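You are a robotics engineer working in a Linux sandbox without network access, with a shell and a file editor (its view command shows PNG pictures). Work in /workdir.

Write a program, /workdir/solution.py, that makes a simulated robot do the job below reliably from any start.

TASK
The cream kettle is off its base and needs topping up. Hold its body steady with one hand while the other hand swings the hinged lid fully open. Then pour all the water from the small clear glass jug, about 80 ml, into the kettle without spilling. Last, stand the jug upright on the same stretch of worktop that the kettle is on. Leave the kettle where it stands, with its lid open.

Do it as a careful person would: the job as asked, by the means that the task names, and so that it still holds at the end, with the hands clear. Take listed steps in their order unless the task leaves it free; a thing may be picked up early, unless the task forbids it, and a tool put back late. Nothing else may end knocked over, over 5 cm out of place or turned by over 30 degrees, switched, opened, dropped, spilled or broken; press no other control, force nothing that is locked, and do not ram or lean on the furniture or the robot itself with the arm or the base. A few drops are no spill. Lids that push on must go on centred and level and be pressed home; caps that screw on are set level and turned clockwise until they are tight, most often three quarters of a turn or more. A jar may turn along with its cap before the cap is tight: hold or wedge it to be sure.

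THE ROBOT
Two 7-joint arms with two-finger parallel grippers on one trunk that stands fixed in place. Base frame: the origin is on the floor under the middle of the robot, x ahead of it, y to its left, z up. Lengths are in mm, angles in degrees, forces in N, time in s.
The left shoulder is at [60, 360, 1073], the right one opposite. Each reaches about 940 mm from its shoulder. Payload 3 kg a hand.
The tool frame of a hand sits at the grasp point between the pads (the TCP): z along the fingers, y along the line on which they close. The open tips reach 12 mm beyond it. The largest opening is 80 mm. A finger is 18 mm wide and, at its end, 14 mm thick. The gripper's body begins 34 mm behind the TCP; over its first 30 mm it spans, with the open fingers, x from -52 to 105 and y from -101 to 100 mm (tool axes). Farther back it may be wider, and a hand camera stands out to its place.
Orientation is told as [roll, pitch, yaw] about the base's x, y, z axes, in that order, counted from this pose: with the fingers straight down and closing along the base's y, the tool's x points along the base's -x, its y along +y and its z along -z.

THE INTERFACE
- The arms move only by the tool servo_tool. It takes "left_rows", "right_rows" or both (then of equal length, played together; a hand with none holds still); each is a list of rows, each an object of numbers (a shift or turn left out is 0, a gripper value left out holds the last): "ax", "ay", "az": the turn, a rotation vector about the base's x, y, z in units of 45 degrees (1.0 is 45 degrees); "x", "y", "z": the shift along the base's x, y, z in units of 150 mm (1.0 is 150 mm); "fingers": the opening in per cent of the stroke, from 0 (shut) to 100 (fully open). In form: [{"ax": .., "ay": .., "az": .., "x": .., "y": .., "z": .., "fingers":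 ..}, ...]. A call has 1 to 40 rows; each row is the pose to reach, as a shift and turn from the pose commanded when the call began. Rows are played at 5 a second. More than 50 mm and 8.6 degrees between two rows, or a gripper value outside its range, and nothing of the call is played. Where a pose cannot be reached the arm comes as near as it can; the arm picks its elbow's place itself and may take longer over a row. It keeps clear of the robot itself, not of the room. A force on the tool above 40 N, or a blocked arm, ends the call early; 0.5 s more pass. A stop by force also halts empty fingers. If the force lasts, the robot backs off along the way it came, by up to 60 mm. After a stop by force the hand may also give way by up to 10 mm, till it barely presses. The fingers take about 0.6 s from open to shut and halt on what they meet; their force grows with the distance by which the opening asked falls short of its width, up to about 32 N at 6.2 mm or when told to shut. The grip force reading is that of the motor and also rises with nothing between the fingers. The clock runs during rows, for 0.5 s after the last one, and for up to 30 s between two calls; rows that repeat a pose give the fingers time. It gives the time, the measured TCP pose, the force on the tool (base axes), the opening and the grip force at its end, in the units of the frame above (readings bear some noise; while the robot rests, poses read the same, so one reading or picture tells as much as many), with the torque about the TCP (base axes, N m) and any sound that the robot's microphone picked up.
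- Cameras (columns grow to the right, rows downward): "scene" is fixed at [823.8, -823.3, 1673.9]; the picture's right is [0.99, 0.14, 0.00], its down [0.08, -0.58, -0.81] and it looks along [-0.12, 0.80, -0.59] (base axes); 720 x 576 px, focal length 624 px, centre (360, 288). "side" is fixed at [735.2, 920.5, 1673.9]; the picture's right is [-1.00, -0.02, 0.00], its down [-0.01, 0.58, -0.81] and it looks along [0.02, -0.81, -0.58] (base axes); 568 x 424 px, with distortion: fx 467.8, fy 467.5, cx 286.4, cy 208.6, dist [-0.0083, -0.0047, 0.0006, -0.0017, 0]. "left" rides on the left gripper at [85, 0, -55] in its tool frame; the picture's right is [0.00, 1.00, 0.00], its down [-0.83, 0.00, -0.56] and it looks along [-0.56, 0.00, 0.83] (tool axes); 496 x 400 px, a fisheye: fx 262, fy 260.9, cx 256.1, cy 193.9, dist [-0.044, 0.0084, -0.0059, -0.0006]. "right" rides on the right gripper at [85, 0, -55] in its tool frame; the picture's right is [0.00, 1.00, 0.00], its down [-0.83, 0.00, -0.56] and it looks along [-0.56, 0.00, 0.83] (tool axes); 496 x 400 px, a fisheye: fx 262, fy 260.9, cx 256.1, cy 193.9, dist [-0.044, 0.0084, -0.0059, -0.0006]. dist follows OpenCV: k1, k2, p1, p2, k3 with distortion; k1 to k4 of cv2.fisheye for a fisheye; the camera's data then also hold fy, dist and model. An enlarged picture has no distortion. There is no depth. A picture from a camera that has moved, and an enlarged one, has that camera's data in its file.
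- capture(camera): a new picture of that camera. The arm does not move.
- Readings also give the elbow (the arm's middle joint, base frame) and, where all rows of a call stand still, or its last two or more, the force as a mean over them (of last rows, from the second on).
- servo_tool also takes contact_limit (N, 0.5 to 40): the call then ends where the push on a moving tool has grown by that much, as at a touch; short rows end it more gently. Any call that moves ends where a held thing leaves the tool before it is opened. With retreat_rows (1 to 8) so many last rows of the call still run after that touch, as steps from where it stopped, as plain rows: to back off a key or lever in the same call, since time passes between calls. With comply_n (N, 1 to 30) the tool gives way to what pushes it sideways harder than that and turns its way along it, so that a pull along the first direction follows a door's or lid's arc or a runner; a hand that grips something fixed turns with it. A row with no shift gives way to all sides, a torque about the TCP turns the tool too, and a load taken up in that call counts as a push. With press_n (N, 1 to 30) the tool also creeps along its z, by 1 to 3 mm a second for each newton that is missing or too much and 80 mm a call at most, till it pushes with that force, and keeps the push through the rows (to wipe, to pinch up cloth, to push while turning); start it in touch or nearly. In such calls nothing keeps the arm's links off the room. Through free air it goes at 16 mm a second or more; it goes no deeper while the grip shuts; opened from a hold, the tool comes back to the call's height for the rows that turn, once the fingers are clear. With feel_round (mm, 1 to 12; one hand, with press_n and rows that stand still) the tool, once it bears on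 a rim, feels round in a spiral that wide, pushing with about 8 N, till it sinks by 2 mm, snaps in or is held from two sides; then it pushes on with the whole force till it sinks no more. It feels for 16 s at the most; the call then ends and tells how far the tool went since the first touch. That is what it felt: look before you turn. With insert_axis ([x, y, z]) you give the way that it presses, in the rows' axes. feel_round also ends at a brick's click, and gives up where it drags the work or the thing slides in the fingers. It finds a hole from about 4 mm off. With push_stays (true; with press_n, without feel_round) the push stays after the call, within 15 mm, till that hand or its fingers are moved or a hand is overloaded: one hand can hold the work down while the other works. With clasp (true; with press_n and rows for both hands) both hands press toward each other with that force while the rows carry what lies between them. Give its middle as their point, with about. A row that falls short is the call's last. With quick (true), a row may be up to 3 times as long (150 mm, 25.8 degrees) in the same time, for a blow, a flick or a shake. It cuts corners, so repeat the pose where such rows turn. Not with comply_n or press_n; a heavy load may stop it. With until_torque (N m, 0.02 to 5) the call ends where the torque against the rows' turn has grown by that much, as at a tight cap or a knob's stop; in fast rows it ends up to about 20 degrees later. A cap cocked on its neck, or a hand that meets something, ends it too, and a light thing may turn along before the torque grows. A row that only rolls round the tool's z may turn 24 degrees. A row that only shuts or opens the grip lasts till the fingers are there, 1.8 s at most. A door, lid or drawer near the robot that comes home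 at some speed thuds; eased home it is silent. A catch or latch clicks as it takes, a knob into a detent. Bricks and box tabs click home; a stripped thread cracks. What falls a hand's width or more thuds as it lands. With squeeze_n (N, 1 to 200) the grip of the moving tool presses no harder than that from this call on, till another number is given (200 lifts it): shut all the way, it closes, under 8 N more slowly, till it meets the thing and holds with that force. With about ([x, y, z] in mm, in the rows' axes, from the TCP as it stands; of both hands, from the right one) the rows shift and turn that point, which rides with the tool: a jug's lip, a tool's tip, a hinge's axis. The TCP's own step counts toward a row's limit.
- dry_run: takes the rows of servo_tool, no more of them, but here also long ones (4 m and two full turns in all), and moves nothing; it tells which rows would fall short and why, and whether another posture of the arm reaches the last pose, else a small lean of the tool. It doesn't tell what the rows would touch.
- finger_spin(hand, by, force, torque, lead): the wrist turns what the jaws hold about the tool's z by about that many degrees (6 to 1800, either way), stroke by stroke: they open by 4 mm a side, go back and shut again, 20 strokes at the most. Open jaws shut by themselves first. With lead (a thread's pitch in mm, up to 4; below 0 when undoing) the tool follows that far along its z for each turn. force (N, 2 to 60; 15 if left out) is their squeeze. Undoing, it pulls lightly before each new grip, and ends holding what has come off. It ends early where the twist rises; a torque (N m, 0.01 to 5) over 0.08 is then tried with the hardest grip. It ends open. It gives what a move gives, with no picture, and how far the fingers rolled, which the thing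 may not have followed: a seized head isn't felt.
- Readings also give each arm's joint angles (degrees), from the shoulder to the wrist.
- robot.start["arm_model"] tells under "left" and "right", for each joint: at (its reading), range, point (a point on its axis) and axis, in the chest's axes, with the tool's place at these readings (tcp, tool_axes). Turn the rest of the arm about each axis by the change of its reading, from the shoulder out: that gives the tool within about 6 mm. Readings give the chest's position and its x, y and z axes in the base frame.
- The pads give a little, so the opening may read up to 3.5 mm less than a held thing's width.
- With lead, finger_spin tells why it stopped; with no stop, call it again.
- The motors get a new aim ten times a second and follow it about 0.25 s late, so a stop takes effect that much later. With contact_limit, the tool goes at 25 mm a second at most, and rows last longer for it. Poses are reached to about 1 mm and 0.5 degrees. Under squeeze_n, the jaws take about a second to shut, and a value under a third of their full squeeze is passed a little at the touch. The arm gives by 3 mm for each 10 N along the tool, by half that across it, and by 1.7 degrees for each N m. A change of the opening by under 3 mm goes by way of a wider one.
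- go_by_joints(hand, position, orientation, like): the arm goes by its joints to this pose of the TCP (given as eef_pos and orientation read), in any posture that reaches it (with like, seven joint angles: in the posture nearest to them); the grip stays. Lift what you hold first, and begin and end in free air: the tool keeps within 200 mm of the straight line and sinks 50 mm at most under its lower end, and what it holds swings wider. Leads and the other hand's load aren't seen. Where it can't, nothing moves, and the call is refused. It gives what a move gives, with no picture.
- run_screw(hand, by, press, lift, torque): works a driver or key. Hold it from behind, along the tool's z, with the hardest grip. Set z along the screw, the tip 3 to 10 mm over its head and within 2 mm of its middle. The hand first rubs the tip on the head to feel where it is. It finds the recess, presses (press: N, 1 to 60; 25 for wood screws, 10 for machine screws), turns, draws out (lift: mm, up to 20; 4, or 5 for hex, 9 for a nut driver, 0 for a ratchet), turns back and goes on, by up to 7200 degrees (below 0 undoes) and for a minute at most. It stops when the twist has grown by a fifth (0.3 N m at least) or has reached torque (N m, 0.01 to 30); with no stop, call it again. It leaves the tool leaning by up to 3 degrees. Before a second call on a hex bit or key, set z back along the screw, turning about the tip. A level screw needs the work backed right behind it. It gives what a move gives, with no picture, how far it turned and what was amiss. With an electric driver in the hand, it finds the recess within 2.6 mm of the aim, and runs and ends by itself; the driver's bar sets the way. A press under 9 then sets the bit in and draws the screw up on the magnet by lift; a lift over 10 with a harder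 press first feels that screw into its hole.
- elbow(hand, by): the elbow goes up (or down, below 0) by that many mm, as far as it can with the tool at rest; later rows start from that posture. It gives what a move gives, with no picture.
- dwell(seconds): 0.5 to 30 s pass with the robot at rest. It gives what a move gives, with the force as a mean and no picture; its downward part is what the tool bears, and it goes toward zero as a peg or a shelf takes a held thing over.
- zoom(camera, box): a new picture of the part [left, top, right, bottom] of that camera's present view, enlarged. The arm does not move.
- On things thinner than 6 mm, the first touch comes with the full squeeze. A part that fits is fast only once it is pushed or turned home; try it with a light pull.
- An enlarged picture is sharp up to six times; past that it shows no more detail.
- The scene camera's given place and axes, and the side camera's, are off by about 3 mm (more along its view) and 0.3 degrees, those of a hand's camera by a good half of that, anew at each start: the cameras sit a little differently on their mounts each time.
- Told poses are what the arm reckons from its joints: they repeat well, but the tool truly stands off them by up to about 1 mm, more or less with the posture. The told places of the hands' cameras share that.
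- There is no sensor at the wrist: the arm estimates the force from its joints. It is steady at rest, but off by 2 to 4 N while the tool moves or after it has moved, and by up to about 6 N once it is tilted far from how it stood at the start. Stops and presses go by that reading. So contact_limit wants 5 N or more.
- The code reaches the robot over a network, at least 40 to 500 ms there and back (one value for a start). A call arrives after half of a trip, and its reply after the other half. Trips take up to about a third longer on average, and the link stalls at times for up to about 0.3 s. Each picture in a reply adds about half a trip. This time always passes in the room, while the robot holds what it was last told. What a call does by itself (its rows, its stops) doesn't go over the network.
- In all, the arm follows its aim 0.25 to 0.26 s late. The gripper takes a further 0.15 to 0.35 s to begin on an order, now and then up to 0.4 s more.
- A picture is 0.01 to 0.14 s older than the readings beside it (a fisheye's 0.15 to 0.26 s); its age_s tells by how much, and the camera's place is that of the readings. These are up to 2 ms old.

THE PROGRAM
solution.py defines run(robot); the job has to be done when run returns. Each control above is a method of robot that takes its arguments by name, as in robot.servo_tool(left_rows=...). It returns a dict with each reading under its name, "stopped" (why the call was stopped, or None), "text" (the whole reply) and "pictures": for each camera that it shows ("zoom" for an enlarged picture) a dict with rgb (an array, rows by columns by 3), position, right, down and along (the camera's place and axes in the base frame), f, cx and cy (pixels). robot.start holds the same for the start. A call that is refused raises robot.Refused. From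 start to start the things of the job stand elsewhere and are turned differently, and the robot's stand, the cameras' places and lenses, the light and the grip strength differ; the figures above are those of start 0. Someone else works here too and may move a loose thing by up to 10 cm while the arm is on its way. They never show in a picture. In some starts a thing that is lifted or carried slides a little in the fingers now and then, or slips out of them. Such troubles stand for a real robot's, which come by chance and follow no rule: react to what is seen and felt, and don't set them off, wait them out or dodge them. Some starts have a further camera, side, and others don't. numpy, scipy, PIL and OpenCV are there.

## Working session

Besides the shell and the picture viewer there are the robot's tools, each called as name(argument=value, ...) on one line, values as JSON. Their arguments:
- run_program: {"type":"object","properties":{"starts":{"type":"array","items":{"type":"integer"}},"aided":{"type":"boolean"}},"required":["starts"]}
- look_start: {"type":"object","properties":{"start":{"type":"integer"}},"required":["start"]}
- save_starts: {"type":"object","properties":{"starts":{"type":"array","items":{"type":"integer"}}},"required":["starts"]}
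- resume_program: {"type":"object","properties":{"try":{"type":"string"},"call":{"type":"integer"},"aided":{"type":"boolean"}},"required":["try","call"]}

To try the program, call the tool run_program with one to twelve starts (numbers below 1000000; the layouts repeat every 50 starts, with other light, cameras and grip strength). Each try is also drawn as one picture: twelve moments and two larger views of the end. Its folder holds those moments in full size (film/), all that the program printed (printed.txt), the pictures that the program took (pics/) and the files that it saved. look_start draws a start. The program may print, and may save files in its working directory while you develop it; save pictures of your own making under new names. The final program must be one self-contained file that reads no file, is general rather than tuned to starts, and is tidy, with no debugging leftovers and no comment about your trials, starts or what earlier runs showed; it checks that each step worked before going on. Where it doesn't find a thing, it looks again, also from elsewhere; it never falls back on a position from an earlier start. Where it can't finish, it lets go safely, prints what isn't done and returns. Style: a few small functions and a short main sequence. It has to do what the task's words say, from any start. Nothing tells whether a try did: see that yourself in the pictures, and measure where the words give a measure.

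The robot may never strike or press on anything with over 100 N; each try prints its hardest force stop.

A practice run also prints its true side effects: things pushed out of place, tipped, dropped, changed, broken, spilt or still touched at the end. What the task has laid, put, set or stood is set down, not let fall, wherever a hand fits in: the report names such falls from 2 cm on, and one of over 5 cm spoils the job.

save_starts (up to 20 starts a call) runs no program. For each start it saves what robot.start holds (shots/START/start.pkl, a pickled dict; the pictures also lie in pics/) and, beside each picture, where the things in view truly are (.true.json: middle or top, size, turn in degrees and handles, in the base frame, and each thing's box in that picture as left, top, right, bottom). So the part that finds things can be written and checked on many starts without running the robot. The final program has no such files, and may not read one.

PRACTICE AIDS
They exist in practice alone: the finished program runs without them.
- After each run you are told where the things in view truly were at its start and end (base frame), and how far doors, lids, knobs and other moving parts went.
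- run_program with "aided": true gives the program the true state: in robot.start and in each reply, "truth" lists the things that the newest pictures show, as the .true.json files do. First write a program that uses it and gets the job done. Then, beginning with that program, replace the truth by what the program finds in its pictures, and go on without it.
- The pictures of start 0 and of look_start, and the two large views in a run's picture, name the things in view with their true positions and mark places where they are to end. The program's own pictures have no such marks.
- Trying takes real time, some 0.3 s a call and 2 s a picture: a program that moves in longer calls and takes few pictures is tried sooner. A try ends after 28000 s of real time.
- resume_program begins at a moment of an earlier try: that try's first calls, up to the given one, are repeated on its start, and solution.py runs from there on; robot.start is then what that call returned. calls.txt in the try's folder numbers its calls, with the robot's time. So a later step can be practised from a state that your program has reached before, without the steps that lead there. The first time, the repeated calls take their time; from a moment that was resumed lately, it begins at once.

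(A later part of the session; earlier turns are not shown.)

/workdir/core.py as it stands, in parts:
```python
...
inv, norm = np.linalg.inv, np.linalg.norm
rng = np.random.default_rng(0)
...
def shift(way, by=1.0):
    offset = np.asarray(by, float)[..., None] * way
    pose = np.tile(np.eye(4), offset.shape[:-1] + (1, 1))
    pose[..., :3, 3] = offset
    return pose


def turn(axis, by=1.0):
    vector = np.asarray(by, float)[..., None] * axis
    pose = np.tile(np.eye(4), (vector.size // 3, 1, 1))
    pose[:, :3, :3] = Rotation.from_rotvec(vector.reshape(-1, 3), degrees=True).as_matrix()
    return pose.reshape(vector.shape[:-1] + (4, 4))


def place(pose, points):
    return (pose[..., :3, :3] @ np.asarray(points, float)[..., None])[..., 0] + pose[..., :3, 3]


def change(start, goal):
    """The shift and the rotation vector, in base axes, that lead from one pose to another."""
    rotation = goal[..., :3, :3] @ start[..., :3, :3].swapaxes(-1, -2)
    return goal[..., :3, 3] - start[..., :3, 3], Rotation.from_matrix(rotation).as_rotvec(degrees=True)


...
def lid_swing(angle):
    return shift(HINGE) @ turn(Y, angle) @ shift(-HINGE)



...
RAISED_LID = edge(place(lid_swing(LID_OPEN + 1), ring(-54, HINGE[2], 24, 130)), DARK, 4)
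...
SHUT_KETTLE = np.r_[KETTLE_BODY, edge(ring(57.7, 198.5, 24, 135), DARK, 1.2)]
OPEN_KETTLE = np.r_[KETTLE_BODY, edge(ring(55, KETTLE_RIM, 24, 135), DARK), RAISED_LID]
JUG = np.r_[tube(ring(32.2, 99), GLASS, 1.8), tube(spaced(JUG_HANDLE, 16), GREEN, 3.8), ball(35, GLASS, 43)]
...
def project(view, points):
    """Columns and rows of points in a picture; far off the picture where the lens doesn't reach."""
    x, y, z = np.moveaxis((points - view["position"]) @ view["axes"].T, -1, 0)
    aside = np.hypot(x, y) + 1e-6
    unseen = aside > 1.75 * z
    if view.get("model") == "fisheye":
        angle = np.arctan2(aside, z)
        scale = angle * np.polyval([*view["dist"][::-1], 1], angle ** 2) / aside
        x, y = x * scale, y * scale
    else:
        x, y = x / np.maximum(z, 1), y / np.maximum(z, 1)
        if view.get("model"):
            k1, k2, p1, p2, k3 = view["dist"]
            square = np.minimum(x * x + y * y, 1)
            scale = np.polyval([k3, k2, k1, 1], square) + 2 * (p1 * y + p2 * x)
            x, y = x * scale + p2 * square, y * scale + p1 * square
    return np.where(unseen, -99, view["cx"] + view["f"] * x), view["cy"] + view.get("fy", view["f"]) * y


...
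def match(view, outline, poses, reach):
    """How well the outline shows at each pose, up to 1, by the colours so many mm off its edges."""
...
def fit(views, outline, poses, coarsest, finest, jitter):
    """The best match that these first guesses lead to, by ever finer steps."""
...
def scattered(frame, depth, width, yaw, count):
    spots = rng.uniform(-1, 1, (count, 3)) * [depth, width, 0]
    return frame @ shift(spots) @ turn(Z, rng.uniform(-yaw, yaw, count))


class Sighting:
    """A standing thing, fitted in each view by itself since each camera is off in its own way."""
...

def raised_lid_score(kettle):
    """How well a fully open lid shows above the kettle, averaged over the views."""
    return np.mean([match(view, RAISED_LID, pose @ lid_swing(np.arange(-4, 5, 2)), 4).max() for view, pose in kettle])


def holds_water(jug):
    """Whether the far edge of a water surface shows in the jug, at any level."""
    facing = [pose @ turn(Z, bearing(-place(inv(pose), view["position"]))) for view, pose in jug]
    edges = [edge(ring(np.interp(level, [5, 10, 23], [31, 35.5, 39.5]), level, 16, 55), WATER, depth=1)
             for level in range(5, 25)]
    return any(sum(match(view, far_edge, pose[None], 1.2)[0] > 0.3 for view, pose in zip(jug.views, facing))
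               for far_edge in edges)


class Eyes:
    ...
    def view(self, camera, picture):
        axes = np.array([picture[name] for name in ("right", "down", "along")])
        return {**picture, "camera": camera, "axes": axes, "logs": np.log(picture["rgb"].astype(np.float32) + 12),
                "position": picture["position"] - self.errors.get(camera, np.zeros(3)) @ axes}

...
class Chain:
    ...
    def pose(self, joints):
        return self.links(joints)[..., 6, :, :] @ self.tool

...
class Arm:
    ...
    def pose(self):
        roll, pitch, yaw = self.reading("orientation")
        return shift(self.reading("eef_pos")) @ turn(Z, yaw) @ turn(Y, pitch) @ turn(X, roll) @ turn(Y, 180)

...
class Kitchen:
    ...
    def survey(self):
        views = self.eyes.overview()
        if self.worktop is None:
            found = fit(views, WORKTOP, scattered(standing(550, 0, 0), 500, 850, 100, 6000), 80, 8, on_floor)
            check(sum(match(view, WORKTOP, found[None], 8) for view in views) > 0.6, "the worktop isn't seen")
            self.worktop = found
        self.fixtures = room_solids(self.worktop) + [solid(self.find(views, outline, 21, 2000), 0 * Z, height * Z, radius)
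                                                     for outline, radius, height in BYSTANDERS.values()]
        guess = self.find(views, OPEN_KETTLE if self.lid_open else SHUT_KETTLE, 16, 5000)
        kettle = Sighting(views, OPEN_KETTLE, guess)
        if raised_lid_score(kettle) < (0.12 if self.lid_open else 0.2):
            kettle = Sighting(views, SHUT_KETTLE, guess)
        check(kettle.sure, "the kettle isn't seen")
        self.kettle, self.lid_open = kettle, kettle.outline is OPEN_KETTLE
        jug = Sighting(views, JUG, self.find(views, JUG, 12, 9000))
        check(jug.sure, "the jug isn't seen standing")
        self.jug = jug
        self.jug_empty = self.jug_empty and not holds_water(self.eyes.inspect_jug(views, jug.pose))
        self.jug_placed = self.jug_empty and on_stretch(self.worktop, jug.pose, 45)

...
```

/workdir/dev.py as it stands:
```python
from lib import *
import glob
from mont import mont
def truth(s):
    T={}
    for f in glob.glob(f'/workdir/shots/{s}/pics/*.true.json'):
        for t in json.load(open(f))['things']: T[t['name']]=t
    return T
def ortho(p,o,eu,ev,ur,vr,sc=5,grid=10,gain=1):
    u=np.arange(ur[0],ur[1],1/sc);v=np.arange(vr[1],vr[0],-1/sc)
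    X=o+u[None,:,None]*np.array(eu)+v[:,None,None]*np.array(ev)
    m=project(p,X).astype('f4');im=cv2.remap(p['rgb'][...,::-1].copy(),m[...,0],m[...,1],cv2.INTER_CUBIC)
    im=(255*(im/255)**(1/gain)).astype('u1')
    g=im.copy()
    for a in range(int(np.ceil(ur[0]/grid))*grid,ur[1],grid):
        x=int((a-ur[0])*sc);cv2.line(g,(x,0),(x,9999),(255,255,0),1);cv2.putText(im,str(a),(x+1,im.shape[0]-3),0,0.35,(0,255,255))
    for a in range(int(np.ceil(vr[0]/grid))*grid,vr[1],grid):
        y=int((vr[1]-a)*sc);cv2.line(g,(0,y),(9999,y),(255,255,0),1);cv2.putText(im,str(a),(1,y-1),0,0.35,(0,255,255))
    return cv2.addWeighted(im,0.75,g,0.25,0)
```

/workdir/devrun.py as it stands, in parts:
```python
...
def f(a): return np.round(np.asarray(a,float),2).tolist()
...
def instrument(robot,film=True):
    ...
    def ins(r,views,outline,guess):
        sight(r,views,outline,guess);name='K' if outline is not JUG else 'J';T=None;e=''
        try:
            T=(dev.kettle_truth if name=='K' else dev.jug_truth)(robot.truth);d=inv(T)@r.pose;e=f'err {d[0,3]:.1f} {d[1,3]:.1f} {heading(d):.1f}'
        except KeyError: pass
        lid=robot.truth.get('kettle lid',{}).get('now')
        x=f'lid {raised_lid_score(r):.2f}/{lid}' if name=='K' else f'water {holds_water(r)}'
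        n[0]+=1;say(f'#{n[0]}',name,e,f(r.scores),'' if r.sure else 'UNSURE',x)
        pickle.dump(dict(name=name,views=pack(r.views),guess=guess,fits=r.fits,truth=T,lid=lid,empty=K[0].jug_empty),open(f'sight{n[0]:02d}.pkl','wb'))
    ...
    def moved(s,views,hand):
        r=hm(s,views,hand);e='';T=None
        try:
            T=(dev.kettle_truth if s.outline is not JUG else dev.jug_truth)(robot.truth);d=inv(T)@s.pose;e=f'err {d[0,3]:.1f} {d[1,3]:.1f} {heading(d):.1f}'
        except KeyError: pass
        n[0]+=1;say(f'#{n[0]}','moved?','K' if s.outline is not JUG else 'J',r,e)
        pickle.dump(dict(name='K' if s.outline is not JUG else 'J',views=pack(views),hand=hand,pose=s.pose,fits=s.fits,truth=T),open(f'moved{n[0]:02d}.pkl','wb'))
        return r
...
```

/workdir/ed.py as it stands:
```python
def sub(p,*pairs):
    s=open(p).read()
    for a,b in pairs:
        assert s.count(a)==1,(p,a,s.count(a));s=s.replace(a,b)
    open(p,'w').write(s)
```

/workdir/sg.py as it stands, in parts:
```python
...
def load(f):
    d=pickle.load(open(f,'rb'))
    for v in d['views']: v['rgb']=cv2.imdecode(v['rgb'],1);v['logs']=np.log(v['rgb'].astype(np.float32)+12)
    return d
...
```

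```bash
cd /workdir; for s in 2 71 74; do echo == $s; grep -n -A22 'plan jug' runs/025_start$s/log.txt | cut -c1-130 | cut -d- -f2- | head -24; done; for s in 0 70 72 73 75 76 77 78 79; do echo == $s; grep -E 'plan|held' runs/025_start$s/log.txt | cut -c1-130; tail -1 runs/025_start$s/log.txt; done
```

```text
== 2
 h112 to71 dq85 aside 59
54 474s #10 moved? J False err -1.1 0.6 0.8
58 497s TROUBLE the jug slipped as it was lifted
61 512s held down off [-6.0, -3.0, -19.0] tilt 2 0 gap 65.2
72 571s #12 K err -4.1 -0.6 0.2 [0.47, 0.24, 0.34, 0.35]  lid 0.47/81.9
72 576s #13 J err -2.7 -1.5 -1.4 [0.29, 0.06, 0.32, 0.47]  water False
76 610s #14 J err -0.7 1.8 0.4 [0.64]  water True
 h90 to-69 dq64 aside -58
85 669s #15 moved? J False err -0.7 1.8 0.4
97 733s #16 moved? K False err -4.1 -0.6 0.2
102 952s held mid off [-0.0, -0.0, -0.0] tilt 93 93 gap 63.0
106 1113s held end off [0.0, -0.0, 0.0] tilt 124 124 gap 63.0
114 1158s held down off [-0.0, -1.0, -0.0] tilt 0 0 gap 63.0
125 1205s #20 K err -4.1 -0.5 0.3 [0.47, 0.24, 0.34, 0.35]  lid 0.46/81.8
125 1209s #21 J err -2.2 -1.5 -0.0 [0.21, 0.05, 0.31, 0.44]  water False
129 1234s #22 J err -1.1 -0.3 0.1 [0.2, 0.66, 0.63, 0.65]  water False
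== 71
 h124 to-76 dq65 aside -1
51 410s #10 moved? J False err -1.8 0.5 -0.0
55 442s TROUBLE the jug slipped as it was lifted
63 483s #11 K err -1.2 0.7 0.3 [0.46, 0.35, 0.26, 0.11]  lid 0.15/81.8
63 489s #12 J err -1.2 -1.8 0.2 [0.36, 0.21, 0.42, 0.49]  water True
67 521s #13 J err -0.9 0.1 -0.0 [0.64]  water True
66 dq102 aside -8
75 566s #14 moved? J False err -0.9 0.1 -0.0
87 651s #15 moved? K False err -1.2 0.7 0.3
92 857s held mid off [-0.0, -1.0, -1.0] tilt 93 93 gap 62.2
96 1082s held end off [-1.0, -1.0, 1.0] tilt 124 124 gap 62.0
104 1140s held down off [-0.0, -1.0, -1.0] tilt 4 0 gap 61.8
113 1179s #19 K err -1.0 1.3 0.4 [0.46, 0.36, 0.26, 0.11]  lid 0.14/81.8
113 1186s #20 J err -1.9 -1.2 -0.1 [0.31, 0.11, 0.43, 0.47]  water False
117 1208s #21 J err -0.8 -0.9 -0.2 [0.5, 0.53, 0.76, 0.72]  water False
== 74
 h125 to39 dq143 aside 51
53 434s #10 moved? J False err 0.3 -0.2 -0.9
57 470s TROUBLE the jug slipped as it was lifted
65 511s #11 K err -0.2 0.8 -0.1 [0.37, 0.36, 0.29, 0.34]  lid 0.49/81.9
65 516s #12 J err 0.3 -1.3 0.3 [0.69, 0.11, 0.23, 0.53]  water True
69 547s #13 J err 0.9 -0.6 0.2 [0.66]  water True
 h120 to-60 dq69 aside 33
76 601s #14 moved? J False err 0.9 -0.6 0.2
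88 668s #15 moved? K False err -0.2 0.8 -0.1
93 886s held mid off [-1.0, -0.0, 1.0] tilt 95 93 gap 62.6
97 1092s held end off [-1.0, -0.0, 1.0] tilt 126 124 gap 62.6
105 1142s held down off [-0.0, -1.0, 0.0] tilt 5 0 gap 62.4
114 1187s #19 K err -0.3 0.7 -0.3 [0.36, 0.37, 0.29, 0.33]  lid 0.49/81.8
114 1193s #20 J err 1.3 -1.3 1.0 [0.66, 0.06, 0.26, 0.53]  water False
118 1217s #21 J err -0.5 -1.8 2.9 [0.72, 0.28, 0.74, 0.75]  water False
== 0
14 191s plan lid left handle [2.91, 3.61]
50 471s plan jug left 2.6+6.9 a41 az-131 cam- h94 to-54 dq55 aside -52
71 788s held mid off [-1.0, -0.0, -1.0] tilt 93 93 gap 63.2
75 1067s held end off [1.0, -0.0, 1.0] tilt 124 124 gap 63.2
81 1104s held down off [1.0, -1.0, -0.0] tilt 0 0 gap 63.2
94 1185s #17 J err 1.2 -0.5 -0.7 [0.57, 0.32, 0.76, 0.72]  water False
== 70
14 148s plan lid right handle [2.1, 2.85]
48 390s plan jug left 2.8+6.4 a6 az-39 cam+ h97 to-54 dq70 aside -80
70 734s held mid off [1.0, 0.0, -0.0] tilt 93 93 gap 62.3
74 1030s held end off [1.0, -0.0, 0.0] tilt 124 124 gap 62.3
79 1065s held down off [0.0, 0.0, -0.0] tilt 0 0 gap 62.3
92 1151s #17 J err -1.2 -0.9 0.1 [0.53, -0.05, 0.66, 0.72]  water False
== 72
14 204s plan lid right handle [2.09, 3.06]
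48 436s plan jug left 1.8+5.4 a6 az25 cam+ h98 to-46 dq43 aside -64
68 750s held mid off [-0.0, 1.0, -1.0] tilt 93 93 gap 62.6
72 995s held end off [0.0, 1.0, -1.0] tilt 124 124 gap 62.3
77 1022s held down off [-1.0, -1.0, -0.0] tilt 0 0 gap 62.3
90 1100s #17 J err -1.5 -1.6 -0.3 [0.61, 0.06, 0.7, 0.74]  water False
== 73
14 205s plan lid left spout [3.38, 4.41]
48 450s plan jug left 2.6+6.1 a42 az-130 cam- h107 to-92 dq62 aside -55
71 784s held mid off [1.0, -1.0, 0.0] tilt 93 93 gap 63.2
75 1022s held end off [0.0, 0.0, -0.0] tilt 124 124 gap 63.2
83 1078s held down off [0.0, 0.0, -1.0] tilt 1 0 gap 63.2
96 1150s #17 J err -1.0 -1.7 -1.2 [0.57, 0.56, 0.76, 0.7]  water False
== 75
16 174s plan lid left spout [2.92, 3.75]
48 399s plan jug left 1.6+6.6 a22 az38 cam+ h88 to-64 dq54 aside -57
72 726s held mid off [0.0, 2.0, -1.0] tilt 94 93 gap 62.4
76 965s held end off [1.0, 1.0, 1.0] tilt 124 124 gap 62.4
84 1011s held down off [0.0, 0.0, -1.0] tilt 1 0 gap 62.4
97 1086s #17 J err -0.2 -0.5 0.3 [0.64, 0.76, 0.76, 0.6]  water False
== 76
14 165s plan lid left handle [2.26, 2.83]
49 443s plan jug left 2.5+7.8 a9 az-48 cam+ h120 to33 dq35 aside -26
69 783s held mid off [2.0, -0.0, -3.0] tilt 90 93 gap 62.4
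73 1098s held end off [2.0, 1.0, -2.0] tilt 120 124 gap 62.4
78 1134s held down off [1.0, -2.0, -0.0] tilt 4 0 gap 62.4
91 1211s #17 J err -0.8 0.5 0.8 [0.53, 0.69, 0.57, 0.6]  water False
== 77
14 144s plan lid left handle [3.02, 3.21]
49 410s plan jug left 1.5+5.0 a8 az-31 cam+ h110 to-70 dq52 aside -48
72 740s held mid off [0.0, 0.0, 2.0] tilt 95 93 gap 61.8
76 993s held end off [-0.0, -1.0, 2.0] tilt 126 124 gap 61.6
84 1049s held down off [0.0, 2.0, -1.0] tilt 3 0 gap 61.5
97 1125s #17 J err -1.1 0.8 -3.5 [0.63, 0.42, 0.69, 0.65]  water False
== 78
14 148s plan lid left handle [2.15, 3.22]
47 370s plan jug right 2.2+6.6 a34 az51 cam- h59 to-89 dq72 aside -51
72 758s held mid off [0.0, 0.0, -1.0] tilt 93 93 gap 62.9
76 988s held end off [-0.0, 0.0, -0.0] tilt 124 124 gap 62.9
84 1038s held down off [1.0, 0.0, -0.0] tilt 1 0 gap 62.5
99 1118s #17 J err -0.9 1.0 -0.1 [0.71, 0.67, 0.54, 0.73]  water False
== 79
14 197s plan lid left handle [5.56, 3.58]
47 413s plan jug right 1.4+5.1 a20 az-24 cam+ h103 to-55 dq68 aside -36
72 715s held mid off [0.0, 2.0, -1.0] tilt 93 93 gap 62.8
76 952s held end off [1.0, 1.0, -0.0] tilt 124 124 gap 62.8
84 1000s held down off [0.0, 0.0, -0.0] tilt 0 0 gap 62.8
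99 1093s #17 J err 0.6 -2.4 0.2 [0.74, 0.58, 0.65, 0.61]  water False
```

View /workdir/runs/025_start71/film.png

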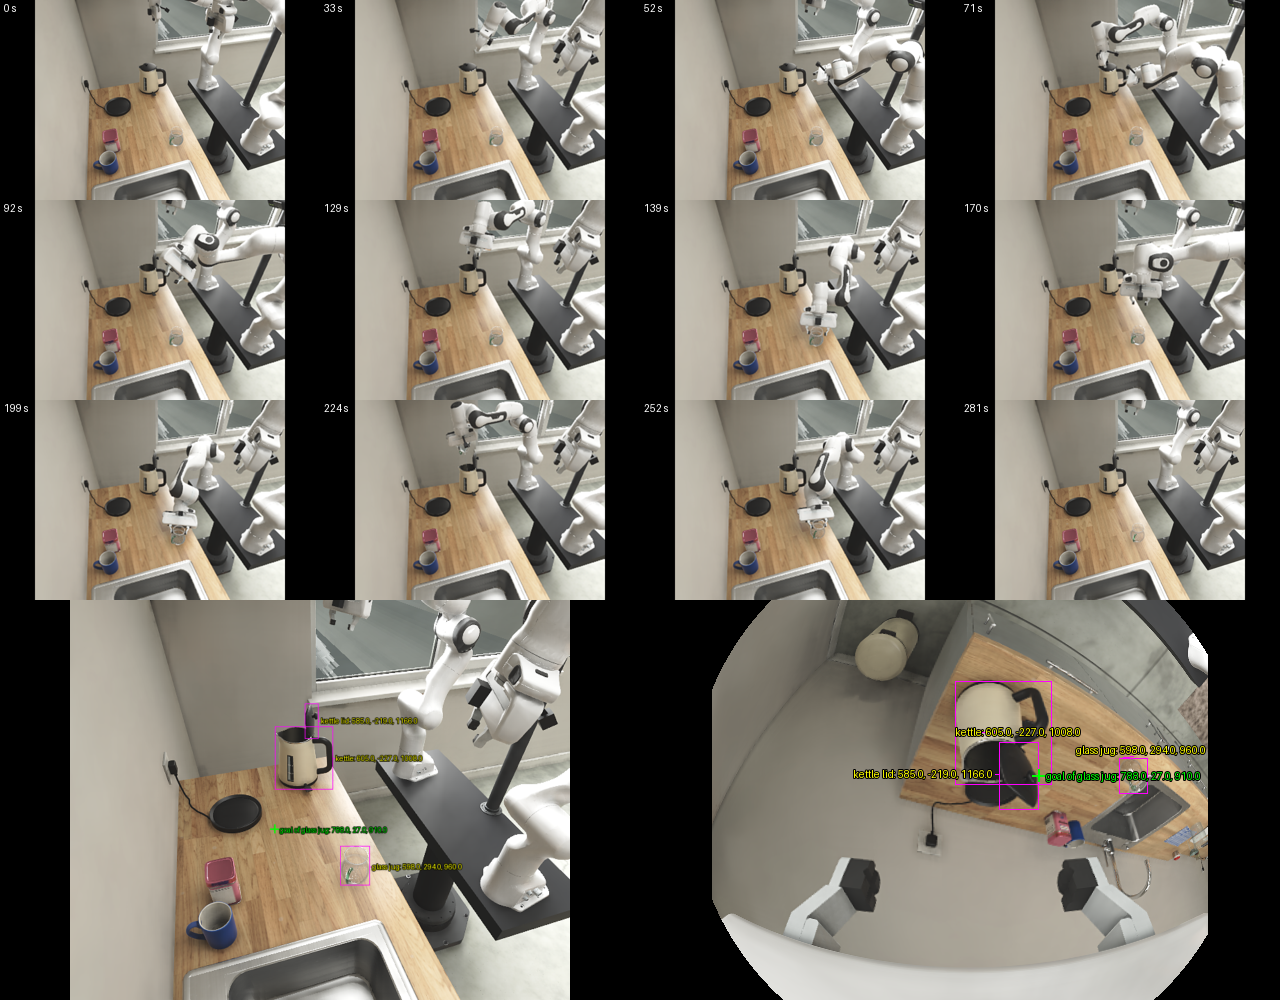

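```bash
cd /workdir; cat > st6.py <<'E'
import core,glob,sys,time
from core import *
from sg import load
from multiprocessing import Pool
def one(f):
    d=load(f)
    if d['name']!='K' or d['truth'] is None or len(d['views'])<2: return
    s,o=(Sighting(d['views'],o,d['guess']) for o in (SHUT_KETTLE,OPEN_KETTLE))
    ls=np.array([match(view, RAISED_LID, pose @ lid_swing(np.arange(-4, 5, 2)), 4).max() for view, pose in o])
    df=o.scores-s.scores
    return (d['lid']>40,df.mean()),f'{f[5:-4]} {d["lid"]} diff {df.mean():.2f} {df[:3].mean():.2f} {np.round(df,2)} lid {ls.mean():.2f} {ls[:3].mean():.2f} {np.round(ls,2)}'
if __name__=='__main__':
  for r in sorted(filter(None,Pool(2).map(one,sorted(glob.glob('runs/024_*/sight0[16].pkl')+glob.glob('runs/025_*/sight0[17].pkl'))))): print(r[1])
E
OMP_NUM_THREADS=1 python st6.py; python sg.py 025_start71:7 024_start67:6 025_start71:2
```

```text
025_start74/sight01 -0.0 diff -0.24 -0.24 [-0.37 -0.22 -0.13 -0.21] lid -0.08 -0.08 [-0.09 -0.02 -0.12 -0.07]
024_start65/sight01 -0.0 diff -0.23 -0.21 [-0.23 -0.3  -0.09 -0.29] lid -0.03 -0.03 [-0.01  0.04 -0.13 -0.04]
025_start75/sight01 -0.0 diff -0.21 -0.20 [-0.34 -0.11 -0.15 -0.25] lid -0.07 -0.05 [ 0.08 -0.1  -0.14 -0.11]
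025_start77/sight01 -0.0 diff -0.21 -0.23 [-0.31 -0.16 -0.22 -0.15] lid 0.11 0.17 [ 0.57  0.03 -0.09 -0.07]
025_start79/sight01 -0.0 diff -0.21 -0.17 [-0.22 -0.19 -0.11 -0.32] lid -0.07 -0.08 [-0.05 -0.13 -0.06 -0.05]
025_start72/sight01 -0.0 diff -0.21 -0.19 [-0.21 -0.22 -0.14 -0.24] lid -0.09 -0.09 [-0.1  -0.08 -0.07 -0.09]
025_start76/sight01 -0.0 diff -0.19 -0.19 [-0.29 -0.13 -0.14 -0.2 ] lid -0.10 -0.08 [-0.04 -0.06 -0.16 -0.14]
025_start2/sight01 -0.0 diff -0.19 -0.20 [-0.29 -0.13 -0.17 -0.17] lid -0.10 -0.12 [-0.17 -0.1  -0.08 -0.06]
025_start78/sight01 -0.0 diff -0.19 -0.19 [-0.33 -0.11 -0.14 -0.17] lid -0.05 -0.04 [-0.08  0.04 -0.07 -0.08]
025_start73/sight01 -0.0 diff -0.19 -0.19 [-0.25 -0.16 -0.17 -0.17] lid -0.04 -0.04 [ 0.02 -0.06 -0.09 -0.03]
024_start53/sight01 -0.0 diff -0.18 -0.18 [-0.35 -0.11 -0.07 -0.17] lid -0.03 -0.05 [-0.09 -0.01 -0.04  0.02]
024_start67/sight01 -0.0 diff -0.17 -0.19 [-0.26 -0.13 -0.17 -0.13] lid -0.09 -0.10 [-0.23 -0.03 -0.04 -0.07]
025_start70/sight01 -0.0 diff -0.17 -0.17 [-0.3  -0.11 -0.11 -0.17] lid -0.07 -0.05 [-0.11  0.07 -0.11 -0.11]
024_start68/sight01 -0.0 diff -0.17 -0.14 [-0.21 -0.1  -0.12 -0.25] lid -0.12 -0.12 [-0.11 -0.12 -0.14 -0.1 ]
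025_start0/sight01 -0.0 diff -0.17 -0.14 [-0.26 -0.09 -0.08 -0.24] lid -0.03 -0.02 [-0.02  0.07 -0.1  -0.08]
024_start62/sight01 -0.0 diff -0.17 -0.17 [-0.17 -0.19 -0.15 -0.16] lid -0.02 0.01 [-0.07  0.1  -0.02 -0.11]
024_start55/sight01 -0.0 diff -0.15 -0.14 [-0.15 -0.19 -0.09 -0.18] lid 0.03 -0.11 [-0.12 -0.13 -0.08  0.46]
024_start57/sight01 -0.0 diff -0.14 -0.17 [-0.36 -0.07 -0.07 -0.08] lid -0.05 -0.05 [-0.07 -0.01 -0.07 -0.05]
024_start66/sight01 -0.0 diff -0.12 -0.13 [-0.2  -0.05 -0.13 -0.11] lid 0.00 0.02 [-0.    0.17 -0.1  -0.06]
025_start71/sight01 -0.0 diff -0.11 -0.13 [-0.1  -0.2  -0.11 -0.04] lid -0.08 -0.07 [-0.02 -0.1  -0.09 -0.1 ]
025_start71/sight07 81.8 diff -0.02 -0.02 [ 0.   -0.01 -0.04 -0.04] lid 0.15 0.23 [ 0.18  0.23  0.28 -0.1 ]
024_start67/sight06 81.9 diff 0.00 0.03 [ 0.12 -0.03 -0.01 -0.08] lid 0.25 0.35 [ 0.69  0.06  0.3  -0.07]
025_start76/sight07 81.9 diff 0.01 0.03 [ 0.11  0.01 -0.02 -0.03] lid 0.37 0.41 [0.54 0.39 0.31 0.26]
024_start62/sight06 81.9 diff 0.02 0.05 [ 0.09  0.06  0.   -0.05] lid 0.39 0.43 [0.54 0.28 0.47 0.28]
025_start2/sight07 81.9 diff 0.03 0.05 [-0.01  0.1   0.04 -0.01] lid 0.46 0.48 [0.58 0.41 0.44 0.4 ]
024_start68/sight06 81.9 diff 0.05 0.02 [ 0.08 -0.01 -0.    0.12] lid 0.37 0.36 [0.62 0.23 0.24 0.39]
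025_start79/sight07 82.0 diff 0.06 0.09 [ 0.07  0.17  0.03 -0.04] lid 0.50 0.50 [0.56 0.47 0.47 0.48]
025_start74/sight07 81.9 diff 0.06 0.07 [ 0.07  0.17 -0.02  0.02] lid 0.49 0.52 [0.76 0.51 0.3  0.39]
025_start0/sight07 81.9 diff 0.06 0.05 [-0.   -0.01  0.15  0.11] lid 0.53 0.48 [0.43 0.38 0.63 0.68]
025_start73/sight07 81.9 diff 0.07 0.08 [0.07 0.1  0.06 0.04] lid 0.50 0.54 [0.65 0.41 0.55 0.39]
025_start77/sight07 81.9 diff 0.07 0.07 [0.06 0.   0.15 0.06] lid 0.50 0.60 [0.79 0.39 0.61 0.21]
025_start72/sight07 81.9 diff 0.07 0.09 [ 0.3  -0.03  0.01 -0.01] lid 0.47 0.52 [0.68 0.41 0.47 0.33]
024_start57/sight06 81.9 diff 0.08 0.10 [ 0.21  0.1   0.01 -0.01] lid 0.51 0.58 [0.76 0.54 0.44 0.32]
025_start78/sight07 81.9 diff 0.08 0.11 [ 0.15  0.19 -0.   -0.01] lid 0.57 0.60 [0.75 0.58 0.48 0.45]
024_start65/sight06 81.8 diff 0.08 0.08 [0.01 0.23 0.01 0.09] lid 0.49 0.43 [0.38 0.64 0.28 0.67]
025_start70/sight07 81.9 diff 0.09 0.05 [0.02 0.02 0.1  0.21] lid 0.53 0.47 [0.4  0.43 0.57 0.7 ]
024_start55/sight06 81.8 diff 0.09 0.10 [0.18 0.02 0.09 0.07] lid 0.55 0.48 [0.44 0.42 0.57 0.75]
025_start75/sight07 81.8 diff 0.09 0.07 [0.07 0.01 0.12 0.18] lid 0.53 0.49 [0.57 0.33 0.58 0.64]
024_start53/sight06 81.9 diff 0.13 0.17 [0.35 0.17 0.   0.  ] lid 0.57 0.56 [0.77 0.55 0.34 0.6 ]
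024_start66/sight06 81.8 diff 0.14 0.12 [0.23 0.01 0.12 0.19] lid 0.54 0.49 [0.66 0.2  0.6  0.68]
```

View /workdir/v/a.png

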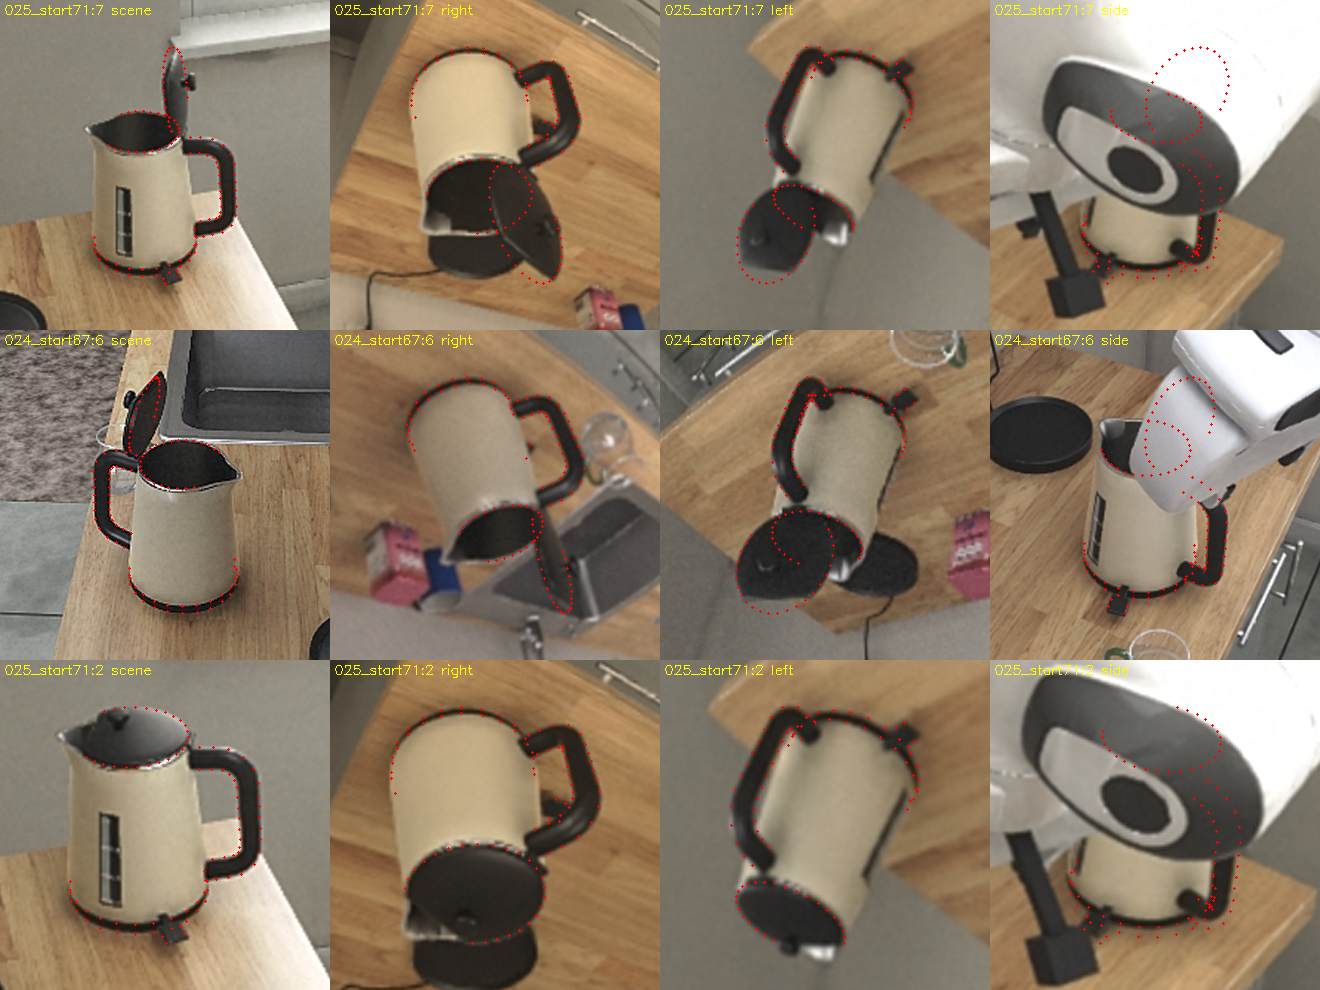

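```bash
cd /workdir; python - <<'E'
from ed import sub
s=open('parts/20_vision.py').read()
a=s.index('def raised_lid_score');b=s.index('def holds_water')
s=s[:a]+'''def sight_kettle(views, guess, thought_open):
    """The kettle with its lid fully raised or shut, whichever shows better."""
    shut, opened = (Sighting(views, outline, guess) for outline in (SHUT_KETTLE, OPEN_KETTLE))
    lid = np.mean([match(view, RAISED_LID, pose[None], 4) for view, pose in opened])
    return opened if np.mean(opened.scores - shut.scores) + lid / 3 > (-0.08 if thought_open else -0.02) else shut


'''+s[b:]
open('parts/20_vision.py','w').write(s)
sub('parts/50_steps.py',
('''        kettle = Sighting(views, OPEN_KETTLE, guess)
        if raised_lid_score(kettle) < (0.12 if self.lid_open else 0.2):
            kettle = Sighting(views, SHUT_KETTLE, guess)
''','''        kettle = sight_kettle(views, guess, self.lid_open)
'''))
sub('devrun.py',("x=f'lid {raised_lid_score(r):.2f}/{lid}'","x=f'{\"open\" if outline is OPEN_KETTLE else \"shut\"} {r.scores.mean():.2f} lid {np.mean([match(v,RAISED_LID,p[None],4) for v,p in r]):.2f}/{lid}'"),
("hand=hand,pose=s.pose,","hand=hand,open=s.outline is OPEN_KETTLE,pose=s.pose,"))
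E
./build.sh; cat > st7.py <<'E'
import core,glob,sys,time
from core import *
from sg import load
from multiprocessing import Pool
def hm(o,P,fits,views,hand):
    views = [{**view, "position": view["position"] + (view["camera"] != hand) * change(pose, P)[0]} for view, pose in zip(views, fits)]
    now = fit(views, o, scattered(P, 120, 120, 40, 2500), 10, 2, on_worktop)
    here, there = sum(match(view, o, np.array([P, now]), 2) for view in views)
    offset, rotation = change(P, now)
    r=here < 0.2 or (there > here + 0.1 and (norm(offset) > 4 or norm(rotation) > 5))
    return f'{"M" if r else "-"} {here:5.2f} {there:.2f} {norm(offset):3.0f} {norm(rotation):2.0f}'
def one(f):
    d=load(f);n=int(f[-6:-4]);k='J' if d['name']=='J' else 'S' if n<8 else 'O';o=dict(J=JUG,S=SHUT_KETTLE,O=OPEN_KETTLE)[k]
    out=[hm(o,d['pose'],d['fits'],d['views'],d['hand'])]
    for dist in (0,10,30,90):
        m=shift(place(turn(Z,rng.uniform(0,360)),X*dist))
        out.append(hm(o,m@d['pose'],m@d['fits'],d['views'][:3],d['hand']))
    return k,f'{k} {f[14:-4]:10} '+' | '.join(out)
if __name__=='__main__':
  for r in sorted(Pool(2).map(one,sorted(glob.glob(sys.argv[1])))): print(r[1])
E
OMP_NUM_THREADS=1 python st7.py 'runs/025_*/moved*.pkl'
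```

```text
J 0/moved10  -  1.46 1.49   1  1 | -  0.86 0.88   1  2 | M -0.20 0.87  10  2 | M -0.28 0.91  31  1 | M -0.23 0.91  90  1
J 2/moved10  -  1.58 1.59   0  1 | -  0.98 0.99   0  1 | M -0.26 0.99  10  0 | M -0.16 0.99  30  1 | M -0.32 0.99  90  0
J 2/moved15  -  1.49 1.57   0  2 | -  0.93 1.01   0  2 | M -0.22 1.01  10  2 | M -0.36 1.01  30  2 | M -0.37 1.01  90  3
J 70/moved10 -  1.33 1.34   0  1 | -  0.95 0.96   0  0 | M -0.45 0.96  10  0 | M -0.35 0.96  30  1 | M -0.31 0.96  90  0
J 71/moved10 -  1.86 1.89   0  1 | -  1.27 1.30   1  0 | M -0.28 1.30  10  0 | M -0.35 1.30  30  1 | M -0.39 1.25  90  0
J 71/moved14 -  2.21 2.21   0  0 | -  1.64 1.65   0  0 | M -0.30 1.65  10  0 | M -0.33 1.65  30  0 | M -0.38 1.65  90  0
J 72/moved10 -  1.67 1.71   0  1 | -  1.14 1.18   1  1 | M -0.28 1.18  10  1 | M -0.22 1.18  30  1 | M -0.35 1.12  90  1
J 73/moved10 -  1.19 1.19   0  0 | -  1.00 1.01   0  0 | M -0.23 1.00  10  0 | M -0.25 1.01  30  0 | M -0.34 1.00  90  1
J 74/moved10 -  1.54 1.58   1  2 | -  1.15 1.19   1  2 | M -0.30 1.19  10  2 | M -0.20 1.23  29  2 | M -0.30 1.18  90  2
J 74/moved14 -  1.56 1.57   0  0 | -  1.16 1.17   0  0 | M  0.05 1.17  10  0 | M -0.48 1.17  29  0 | M -0.28 1.17  90  1
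J 75/moved10 -  1.66 1.66   1  0 | -  1.29 1.29   0  0 | M -0.49 1.29  10  0 | M -0.41 1.28  30  1 | M -0.36 1.29  90  0
J 76/moved10 -  1.14 1.17   0  1 | -  1.23 1.26   0  1 | M -0.17 1.26  10  2 | M -0.34 1.26  30  2 | M -0.40 1.26  89  1
J 77/moved10 -  1.23 1.24   0  1 | -  1.32 1.32   0  0 | M -0.36 1.32  10  0 | M -0.34 1.32  30  0 | M -0.25 1.32  90  0
J 78/moved10 -  1.69 1.70   0  0 | -  1.10 1.11   1  1 | M -0.22 1.11  10  1 | M -0.31 1.11  30  1 | M -0.28 1.08  90  1
J 79/moved10 -  1.90 1.92   0  1 | -  1.42 1.44   0  0 | M -0.21 1.44  10  0 | M -0.36 1.43  30  1 | M -0.33 1.38  90  0
O 0/moved11  -  1.50 1.50   1  0 | -  1.07 1.07   1  0 | M  0.04 1.07  10  1 | M -0.25 1.07  30  0 | M -0.30 1.09  90  0
O 2/moved16  -  1.38 1.45   2  0 | -  1.02 1.15   2  0 | M  0.06 1.14  11  1 | M -0.29 1.14  31  1 | M -0.19 1.17  89  0
O 70/moved11 -  1.03 1.03   0  0 | -  0.95 0.96   1  0 | M -0.18 0.96   9  1 | M -0.35 0.96  30  0 | M -0.31 0.96  90  0
O 71/moved15 -  0.93 0.96   1  0 | -  0.95 0.97   1  0 | M  0.09 0.97   9  0 | M -0.40 0.97  31  0 | M -0.26 0.97  89  0
O 72/moved11 -  0.94 0.99   1  1 | -  0.48 0.55   2  1 | M -0.11 0.55  10  1 | M -0.21 0.55  31  1 | M -0.27 0.55  89  1
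O 73/moved11 -  1.36 1.38   0  0 | -  0.96 0.99   1  1 | M  0.10 0.99   9  0 | M -0.30 0.99  29  0 | M -0.25 0.98  89  0
O 74/moved15 -  1.31 1.33   1  0 | -  0.93 0.96   1  0 | M  0.17 0.96  10  0 | M -0.24 0.97  30  0 | M -0.25 0.96  90  0
O 75/moved11 -  1.17 1.18   1  0 | -  0.76 0.79   1  0 | M -0.03 0.79  10  0 | M -0.27 0.79  30  0 | M -0.29 0.79  91  0
O 76/moved11 -  0.92 0.92   0  0 | -  0.86 0.86   0  0 | M -0.16 0.86  10  0 | M -0.30 0.86  30  0 | M -0.30 0.85  90  0
O 77/moved11 -  0.67 0.72   0  0 | -  0.67 0.73   0  1 | M  0.00 0.72  10  1 | M -0.30 0.72  30  0 | M -0.29 0.72  90  0
O 78/moved11 -  1.23 1.23   0  0 | -  0.79 0.79   0  0 | M -0.19 0.79  10  0 | M -0.15 0.80  30  0 | M -0.28 0.79  90  0
O 79/moved11 -  1.48 1.49   1  1 | -  0.96 0.99   1  1 | M  0.22 0.99  11  1 | M -0.30 0.99  30  1 | M -0.35 0.99  89  1
S 0/moved06  -  1.52 1.55   0  0 | -  1.11 1.13   0  0 | M -0.08 1.13  10  0 | M -0.12 1.13  30  0 | M -0.13 1.13  90  0
S 2/moved06  -  1.42 1.44   1  0 | -  1.17 1.20   1  0 | M  0.03 1.20  11  0 | M -0.32 1.20  30  0 | M -0.32 1.20  90  0
S 70/moved06 -  1.57 1.71   1  1 | -  1.21 1.33   1  1 | M  0.03 1.33   9  1 | M -0.32 1.33  30  1 | M -0.24 1.34  91  1
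S 71/moved06 -  1.43 1.44   1  0 | -  1.36 1.36   0  0 | M  0.04 1.36  10  0 | M -0.29 1.36  30  0 | M -0.26 1.37  90  0
S 72/moved06 -  1.84 1.86   1  1 | -  1.30 1.31   1  1 | M -0.02 1.32  10  1 | M -0.18 1.32  31  1 | M -0.39 1.32  90  1
S 73/moved06 -  1.89 1.93   1  0 | -  1.37 1.42   1  0 | M  0.03 1.42   9  0 | M -0.18 1.43  31  0 | M -0.31 1.41  91  0
S 74/moved06 -  1.42 1.45   0  1 | -  1.20 1.23   0  1 | M -0.04 1.23  10  1 | M -0.25 1.22  30  1 | M -0.34 1.22  90  1
S 75/moved06 -  1.62 1.65   1  1 | -  1.21 1.24   0  0 | M -0.01 1.23  10  0 | M -0.27 1.23  30  0 | M -0.30 1.22  90  1
S 76/moved06 -  1.82 1.83   1  1 | -  1.25 1.26   1  1 | M -0.05 1.26  10  0 | M -0.39 1.26  31  1 | M -0.24 1.27  90  0
S 77/moved06 -  1.26 1.43   1  1 | -  0.85 1.00   1  1 | M -0.15 1.01  10  1 | M -0.33 1.01  30  1 | M -0.31 1.02  91  1
S 78/moved06 -  1.35 1.37   0  0 | -  1.16 1.17   0  0 | M -0.05 1.17  10  0 | M -0.34 1.19  30  0 | M -0.24 1.23  90  0
S 79/moved06 -  1.48 1.49   0  0 | -  0.82 0.84   1  1 | M -0.07 0.84   9  0 | M -0.28 0.85  30  1 | M -0.25 0.82  90  0
```

```bash
cd /workdir; sed -n 14,48p runs/025_start79/trace.txt | cut -c1-170; grep -A8 '^5[1-5] ' runs/025_start71/trace.txt | cut -c1-170 | head -12;  grep -A8 '^5[6] ' runs/025_start2/trace.txt | cut -c1-170 | head -12
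```

```text
14 41.3 go_by r dq 0.3 [419.8, -389.5, 1429.7] F [1.5, 0.8, 1.1] gap 80.0 q [3, -34, -8, 101, 4, 96, -28]  
15 49.9 go_by l dq 5.9 [658.8, 132.4, 1328.8] F [0.3, 1.7, 0.2] gap 80.0 q [13, 11, -8, 78, 54, 89, -9]  
16 51.9 go_by l dq 3.7 [755.2, -114.3, 1090.4] F [1.2, 1.6, 1.4] gap 80.0 q [30, 56, -16, 56, 103, 82, 7]  
17 capture scene
18 capture right
19 capture left
20 capture side
21 56.4 servo l n3 [755.3, -114.0, 1091.5] F [1.3, 1.0, 0.9] gap 56.2 q [30, 55, -16, 56, 103, 82, 7]  
22 60.2 servo l n7 [743.9, -187.2, 1086.7] F [1.4, 1.5, 0.4] gap 56.2 q [33, 64, -14, 41, 103, 74, 13]  
23 62.5 servo l n3 [744.3, -187.8, 1085.9] F [-0.3, 1.6, -2.0] gap 26.5 q [33, 64, -14, 41, 103, 74, 13]  
24 64.4 go_by r dq 1.1 [607.3, -197.8, 1192.1] F [-1.1, 0.5, 0.0] gap 80.0 q [14, -8, 4, 115, -4, 56, 15]  
25 65.8 servo r n3 [607.4, -198.0, 1192.1] F [-0.9, 0.6, 0.7] gap 56.2 q [14, -8, 4, 115, -4, 56, 15]  
26 69.1 servo r n4 [625.4, -196.5, 1135.8] F [0.0, 0.1, -0.1] gap 56.2 q [13, -4, 4, 119, -5, 48, 16]  
27 72.1 servo r n3 [625.6, -196.8, 1136.0] F [2.3, 0.5, 1.3] gap 23.4 q [13, -4, 4, 119, -5, 48, 16]  
28 77.5 servo r n24 [712.0, -190.5, 1190.6] F [0.2, 1.0, 4.2] gap 23.4 q [12, 23, 3, 69, -1, 88, 11]  
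29 79.1 servo r n3 [712.4, -190.4, 1188.4] F [0.8, 0.5, 0.2] gap 51.5 q [12, 23, 3, 70, -1, 88, 11]  
30 80.7 servo r n5 [712.8, -190.1, 1248.7] F [1.2, -1.1, -1.1] gap 51.5 q [13, 28, 3, 52, -1, 100, 11]  
31 82.5 go_by r dq 3.2 [586.8, -302.5, 1384.6] F [1.0, 0.0, 1.0] gap 51.5 q [5, -3, 1, 77, 1, 98, -8]  
32 84.1 go_by r dq 0.3 [420.2, -390.8, 1429.5] F [-0.4, 1.2, -0.1] gap 51.5 q [4, -34, -8, 101, 4, 96, -27]  
33 86.6 servo l n3 [743.6, -187.6, 1086.4] F [0.4, -0.2, 1.9] gap 54.6 q [33, 64, -13, 41, 103, 74, 13]  
34 88.4 servo l n6 [755.8, -113.8, 1091.5] F [0.4, -0.7, 1.5] gap 54.6 q [28, 55, -13, 55, 101, 81, 7]  
35 90.6 go_by l dq 0.7 [657.6, 127.6, 1328.4] F [0.3, -1.5, -0.4] gap 54.6 q [16, 11, -11, 78, 53, 89, -10]  
36 92.7 go_by l dq 0.3 [419.6, 390.1, 1430.4] F [-0.4, 0.9, 0.3] gap 54.6 q [3, -34, -8, 101, 4, 96, -28]  
37 capture scene
38 capture right
39 capture left
40 capture side
41 113.4 go_by l dq 2.0 [639.6, 250.9, 1343.0] F [-1.8, 0.6, 0.4] gap 54.6 q [10, -4, 3, 89, -8, 75, -87]  
42 115.7 go_by l dq 0.4 [757.9, 39.9, 1172.1] F [-1.3, 0.9, 0.6] gap 54.6 q [13, 26, 18, 77, -20, 54, -147]  
43 dwell 
44 capture left
45 zoom left
46 119.4 go_by l dq 2.6 [638.8, 250.0, 1343.7] F [0.9, -1.1, -1.2] gap 54.6 q [6, -4, 7, 89, -8, 75, -87]  
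47 121.7 go_by l dq 0.1 [419.8, 390.1, 1429.4] F [-0.7, 0.4, -0.4] gap 54.6 q [4, -34, -8, 101, 4, 96, -28]  
48 135.9 go_by r dq 2.8 [535.1, -302.2, 1372.8] F [-0.5, -0.2, 0.6] gap 51.5 q [8, -18, 7, 98, -21, 88, -39]  
51 capture side
52 134.8 servo r n3 [578.2, 246.3, 1056.1] F [1.6, 1.4, -1.9] gap 80.0 q [40, 31, 13, 94, 30, 13, -45]  
53 139.2 servo r n7 [603.8, 305.5, 993.1] F [0.6, 1.0, -0.9] gap 80.0 q [44, 48, 10, 75, 26, 15, -41]  
54 140.8 servo r n3 [604.2, 305.3, 993.4] F [1.7, 1.8, -0.5] gap 62.8 q [44, 48, 10, 75, 26, 15, -41]  
55 143.9 servo r n10 [604.1, 306.4, 1062.6] F [1.3, 0.3, -0.9] gap 54.0 q [46, 43, 6, 73, 23, 22, -35] stopped in row 10 (right hand): the held thing left the tool; the c
56 145.3 servo r n3 [604.2, 306.4, 1062.5] F [1.4, 0.5, -1.1] gap 80.0 q [46, 43, 6, 73, 23, 22, -35]  
57 147.3 servo r n7 [578.9, 247.6, 1125.5] F [1.1, 1.2, -1.3] gap 80.0 q [42, 27, 8, 90, 25, 21, -38]  
58 149.0 go_by r dq 3.5 [623.2, -81.2, 1327.1] F [2.1, 1.0, -1.2] gap 80.0 q [27, -3, -3, 96, 15, 59, -33]  
59 150.8 go_by r dq 0.7 [419.4, -390.0, 1430.0] F [0.8, 1.1, -0.2] gap 80.0 q [4, -34, -8, 101, 4, 96, -27]  
60 capture scene
61 capture right
62 capture left
56 166.4 servo r n7 [617.4, 350.1, 993.7] F [1.9, 0.4, -0.9] gap 80.1 q [53, 59, -1, 54, -47, 26, 61]  
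57 168.3 servo r n3 [617.3, 350.1, 993.7] F [1.0, -0.7, -2.5] gap 63.8 q [53, 59, -1, 54, -47, 25, 61]  
58 171.3 servo r n10 [617.0, 351.2, 1063.2] F [0.6, 2.7, -2.6] gap 65.2 q [52, 55, 2, 52, -44, 31, 54]  
59 173.3 go_by r dq 1.4 [609.3, 320.9, 1062.8] F [1.7, 3.4, -3.1] gap 65.2 q [52, 46, -1, 67, -47, 26, 60]  
60 175.2 servo r n5 [609.2, 320.8, 1028.2] F [0.6, 0.0, -2.7] gap 65.2 q [53, 48, -3, 68, -49, 23, 64]  
61 capture right
62 178.6 servo r n12 [608.2, 321.9, 1012.6] F [1.2, 0.0, 0.3] gap 65.2 q [54, 50, -5, 67, -50, 22, 66] stopped in row 9 (right hand): the force on the tool changed by as 
63 180.5 servo r n3 [608.4, 320.7, 1012.8] F [2.0, -1.3, 0.9] gap 80.1 q [54, 50, -5, 68, -50, 22, 66]  
64 182.9 servo r n7 [545.2, 288.6, 1068.7] F [2.1, 1.4, -2.2] gap 80.1 q [59, 32, -8, 87, -56, 22, 73]  
```

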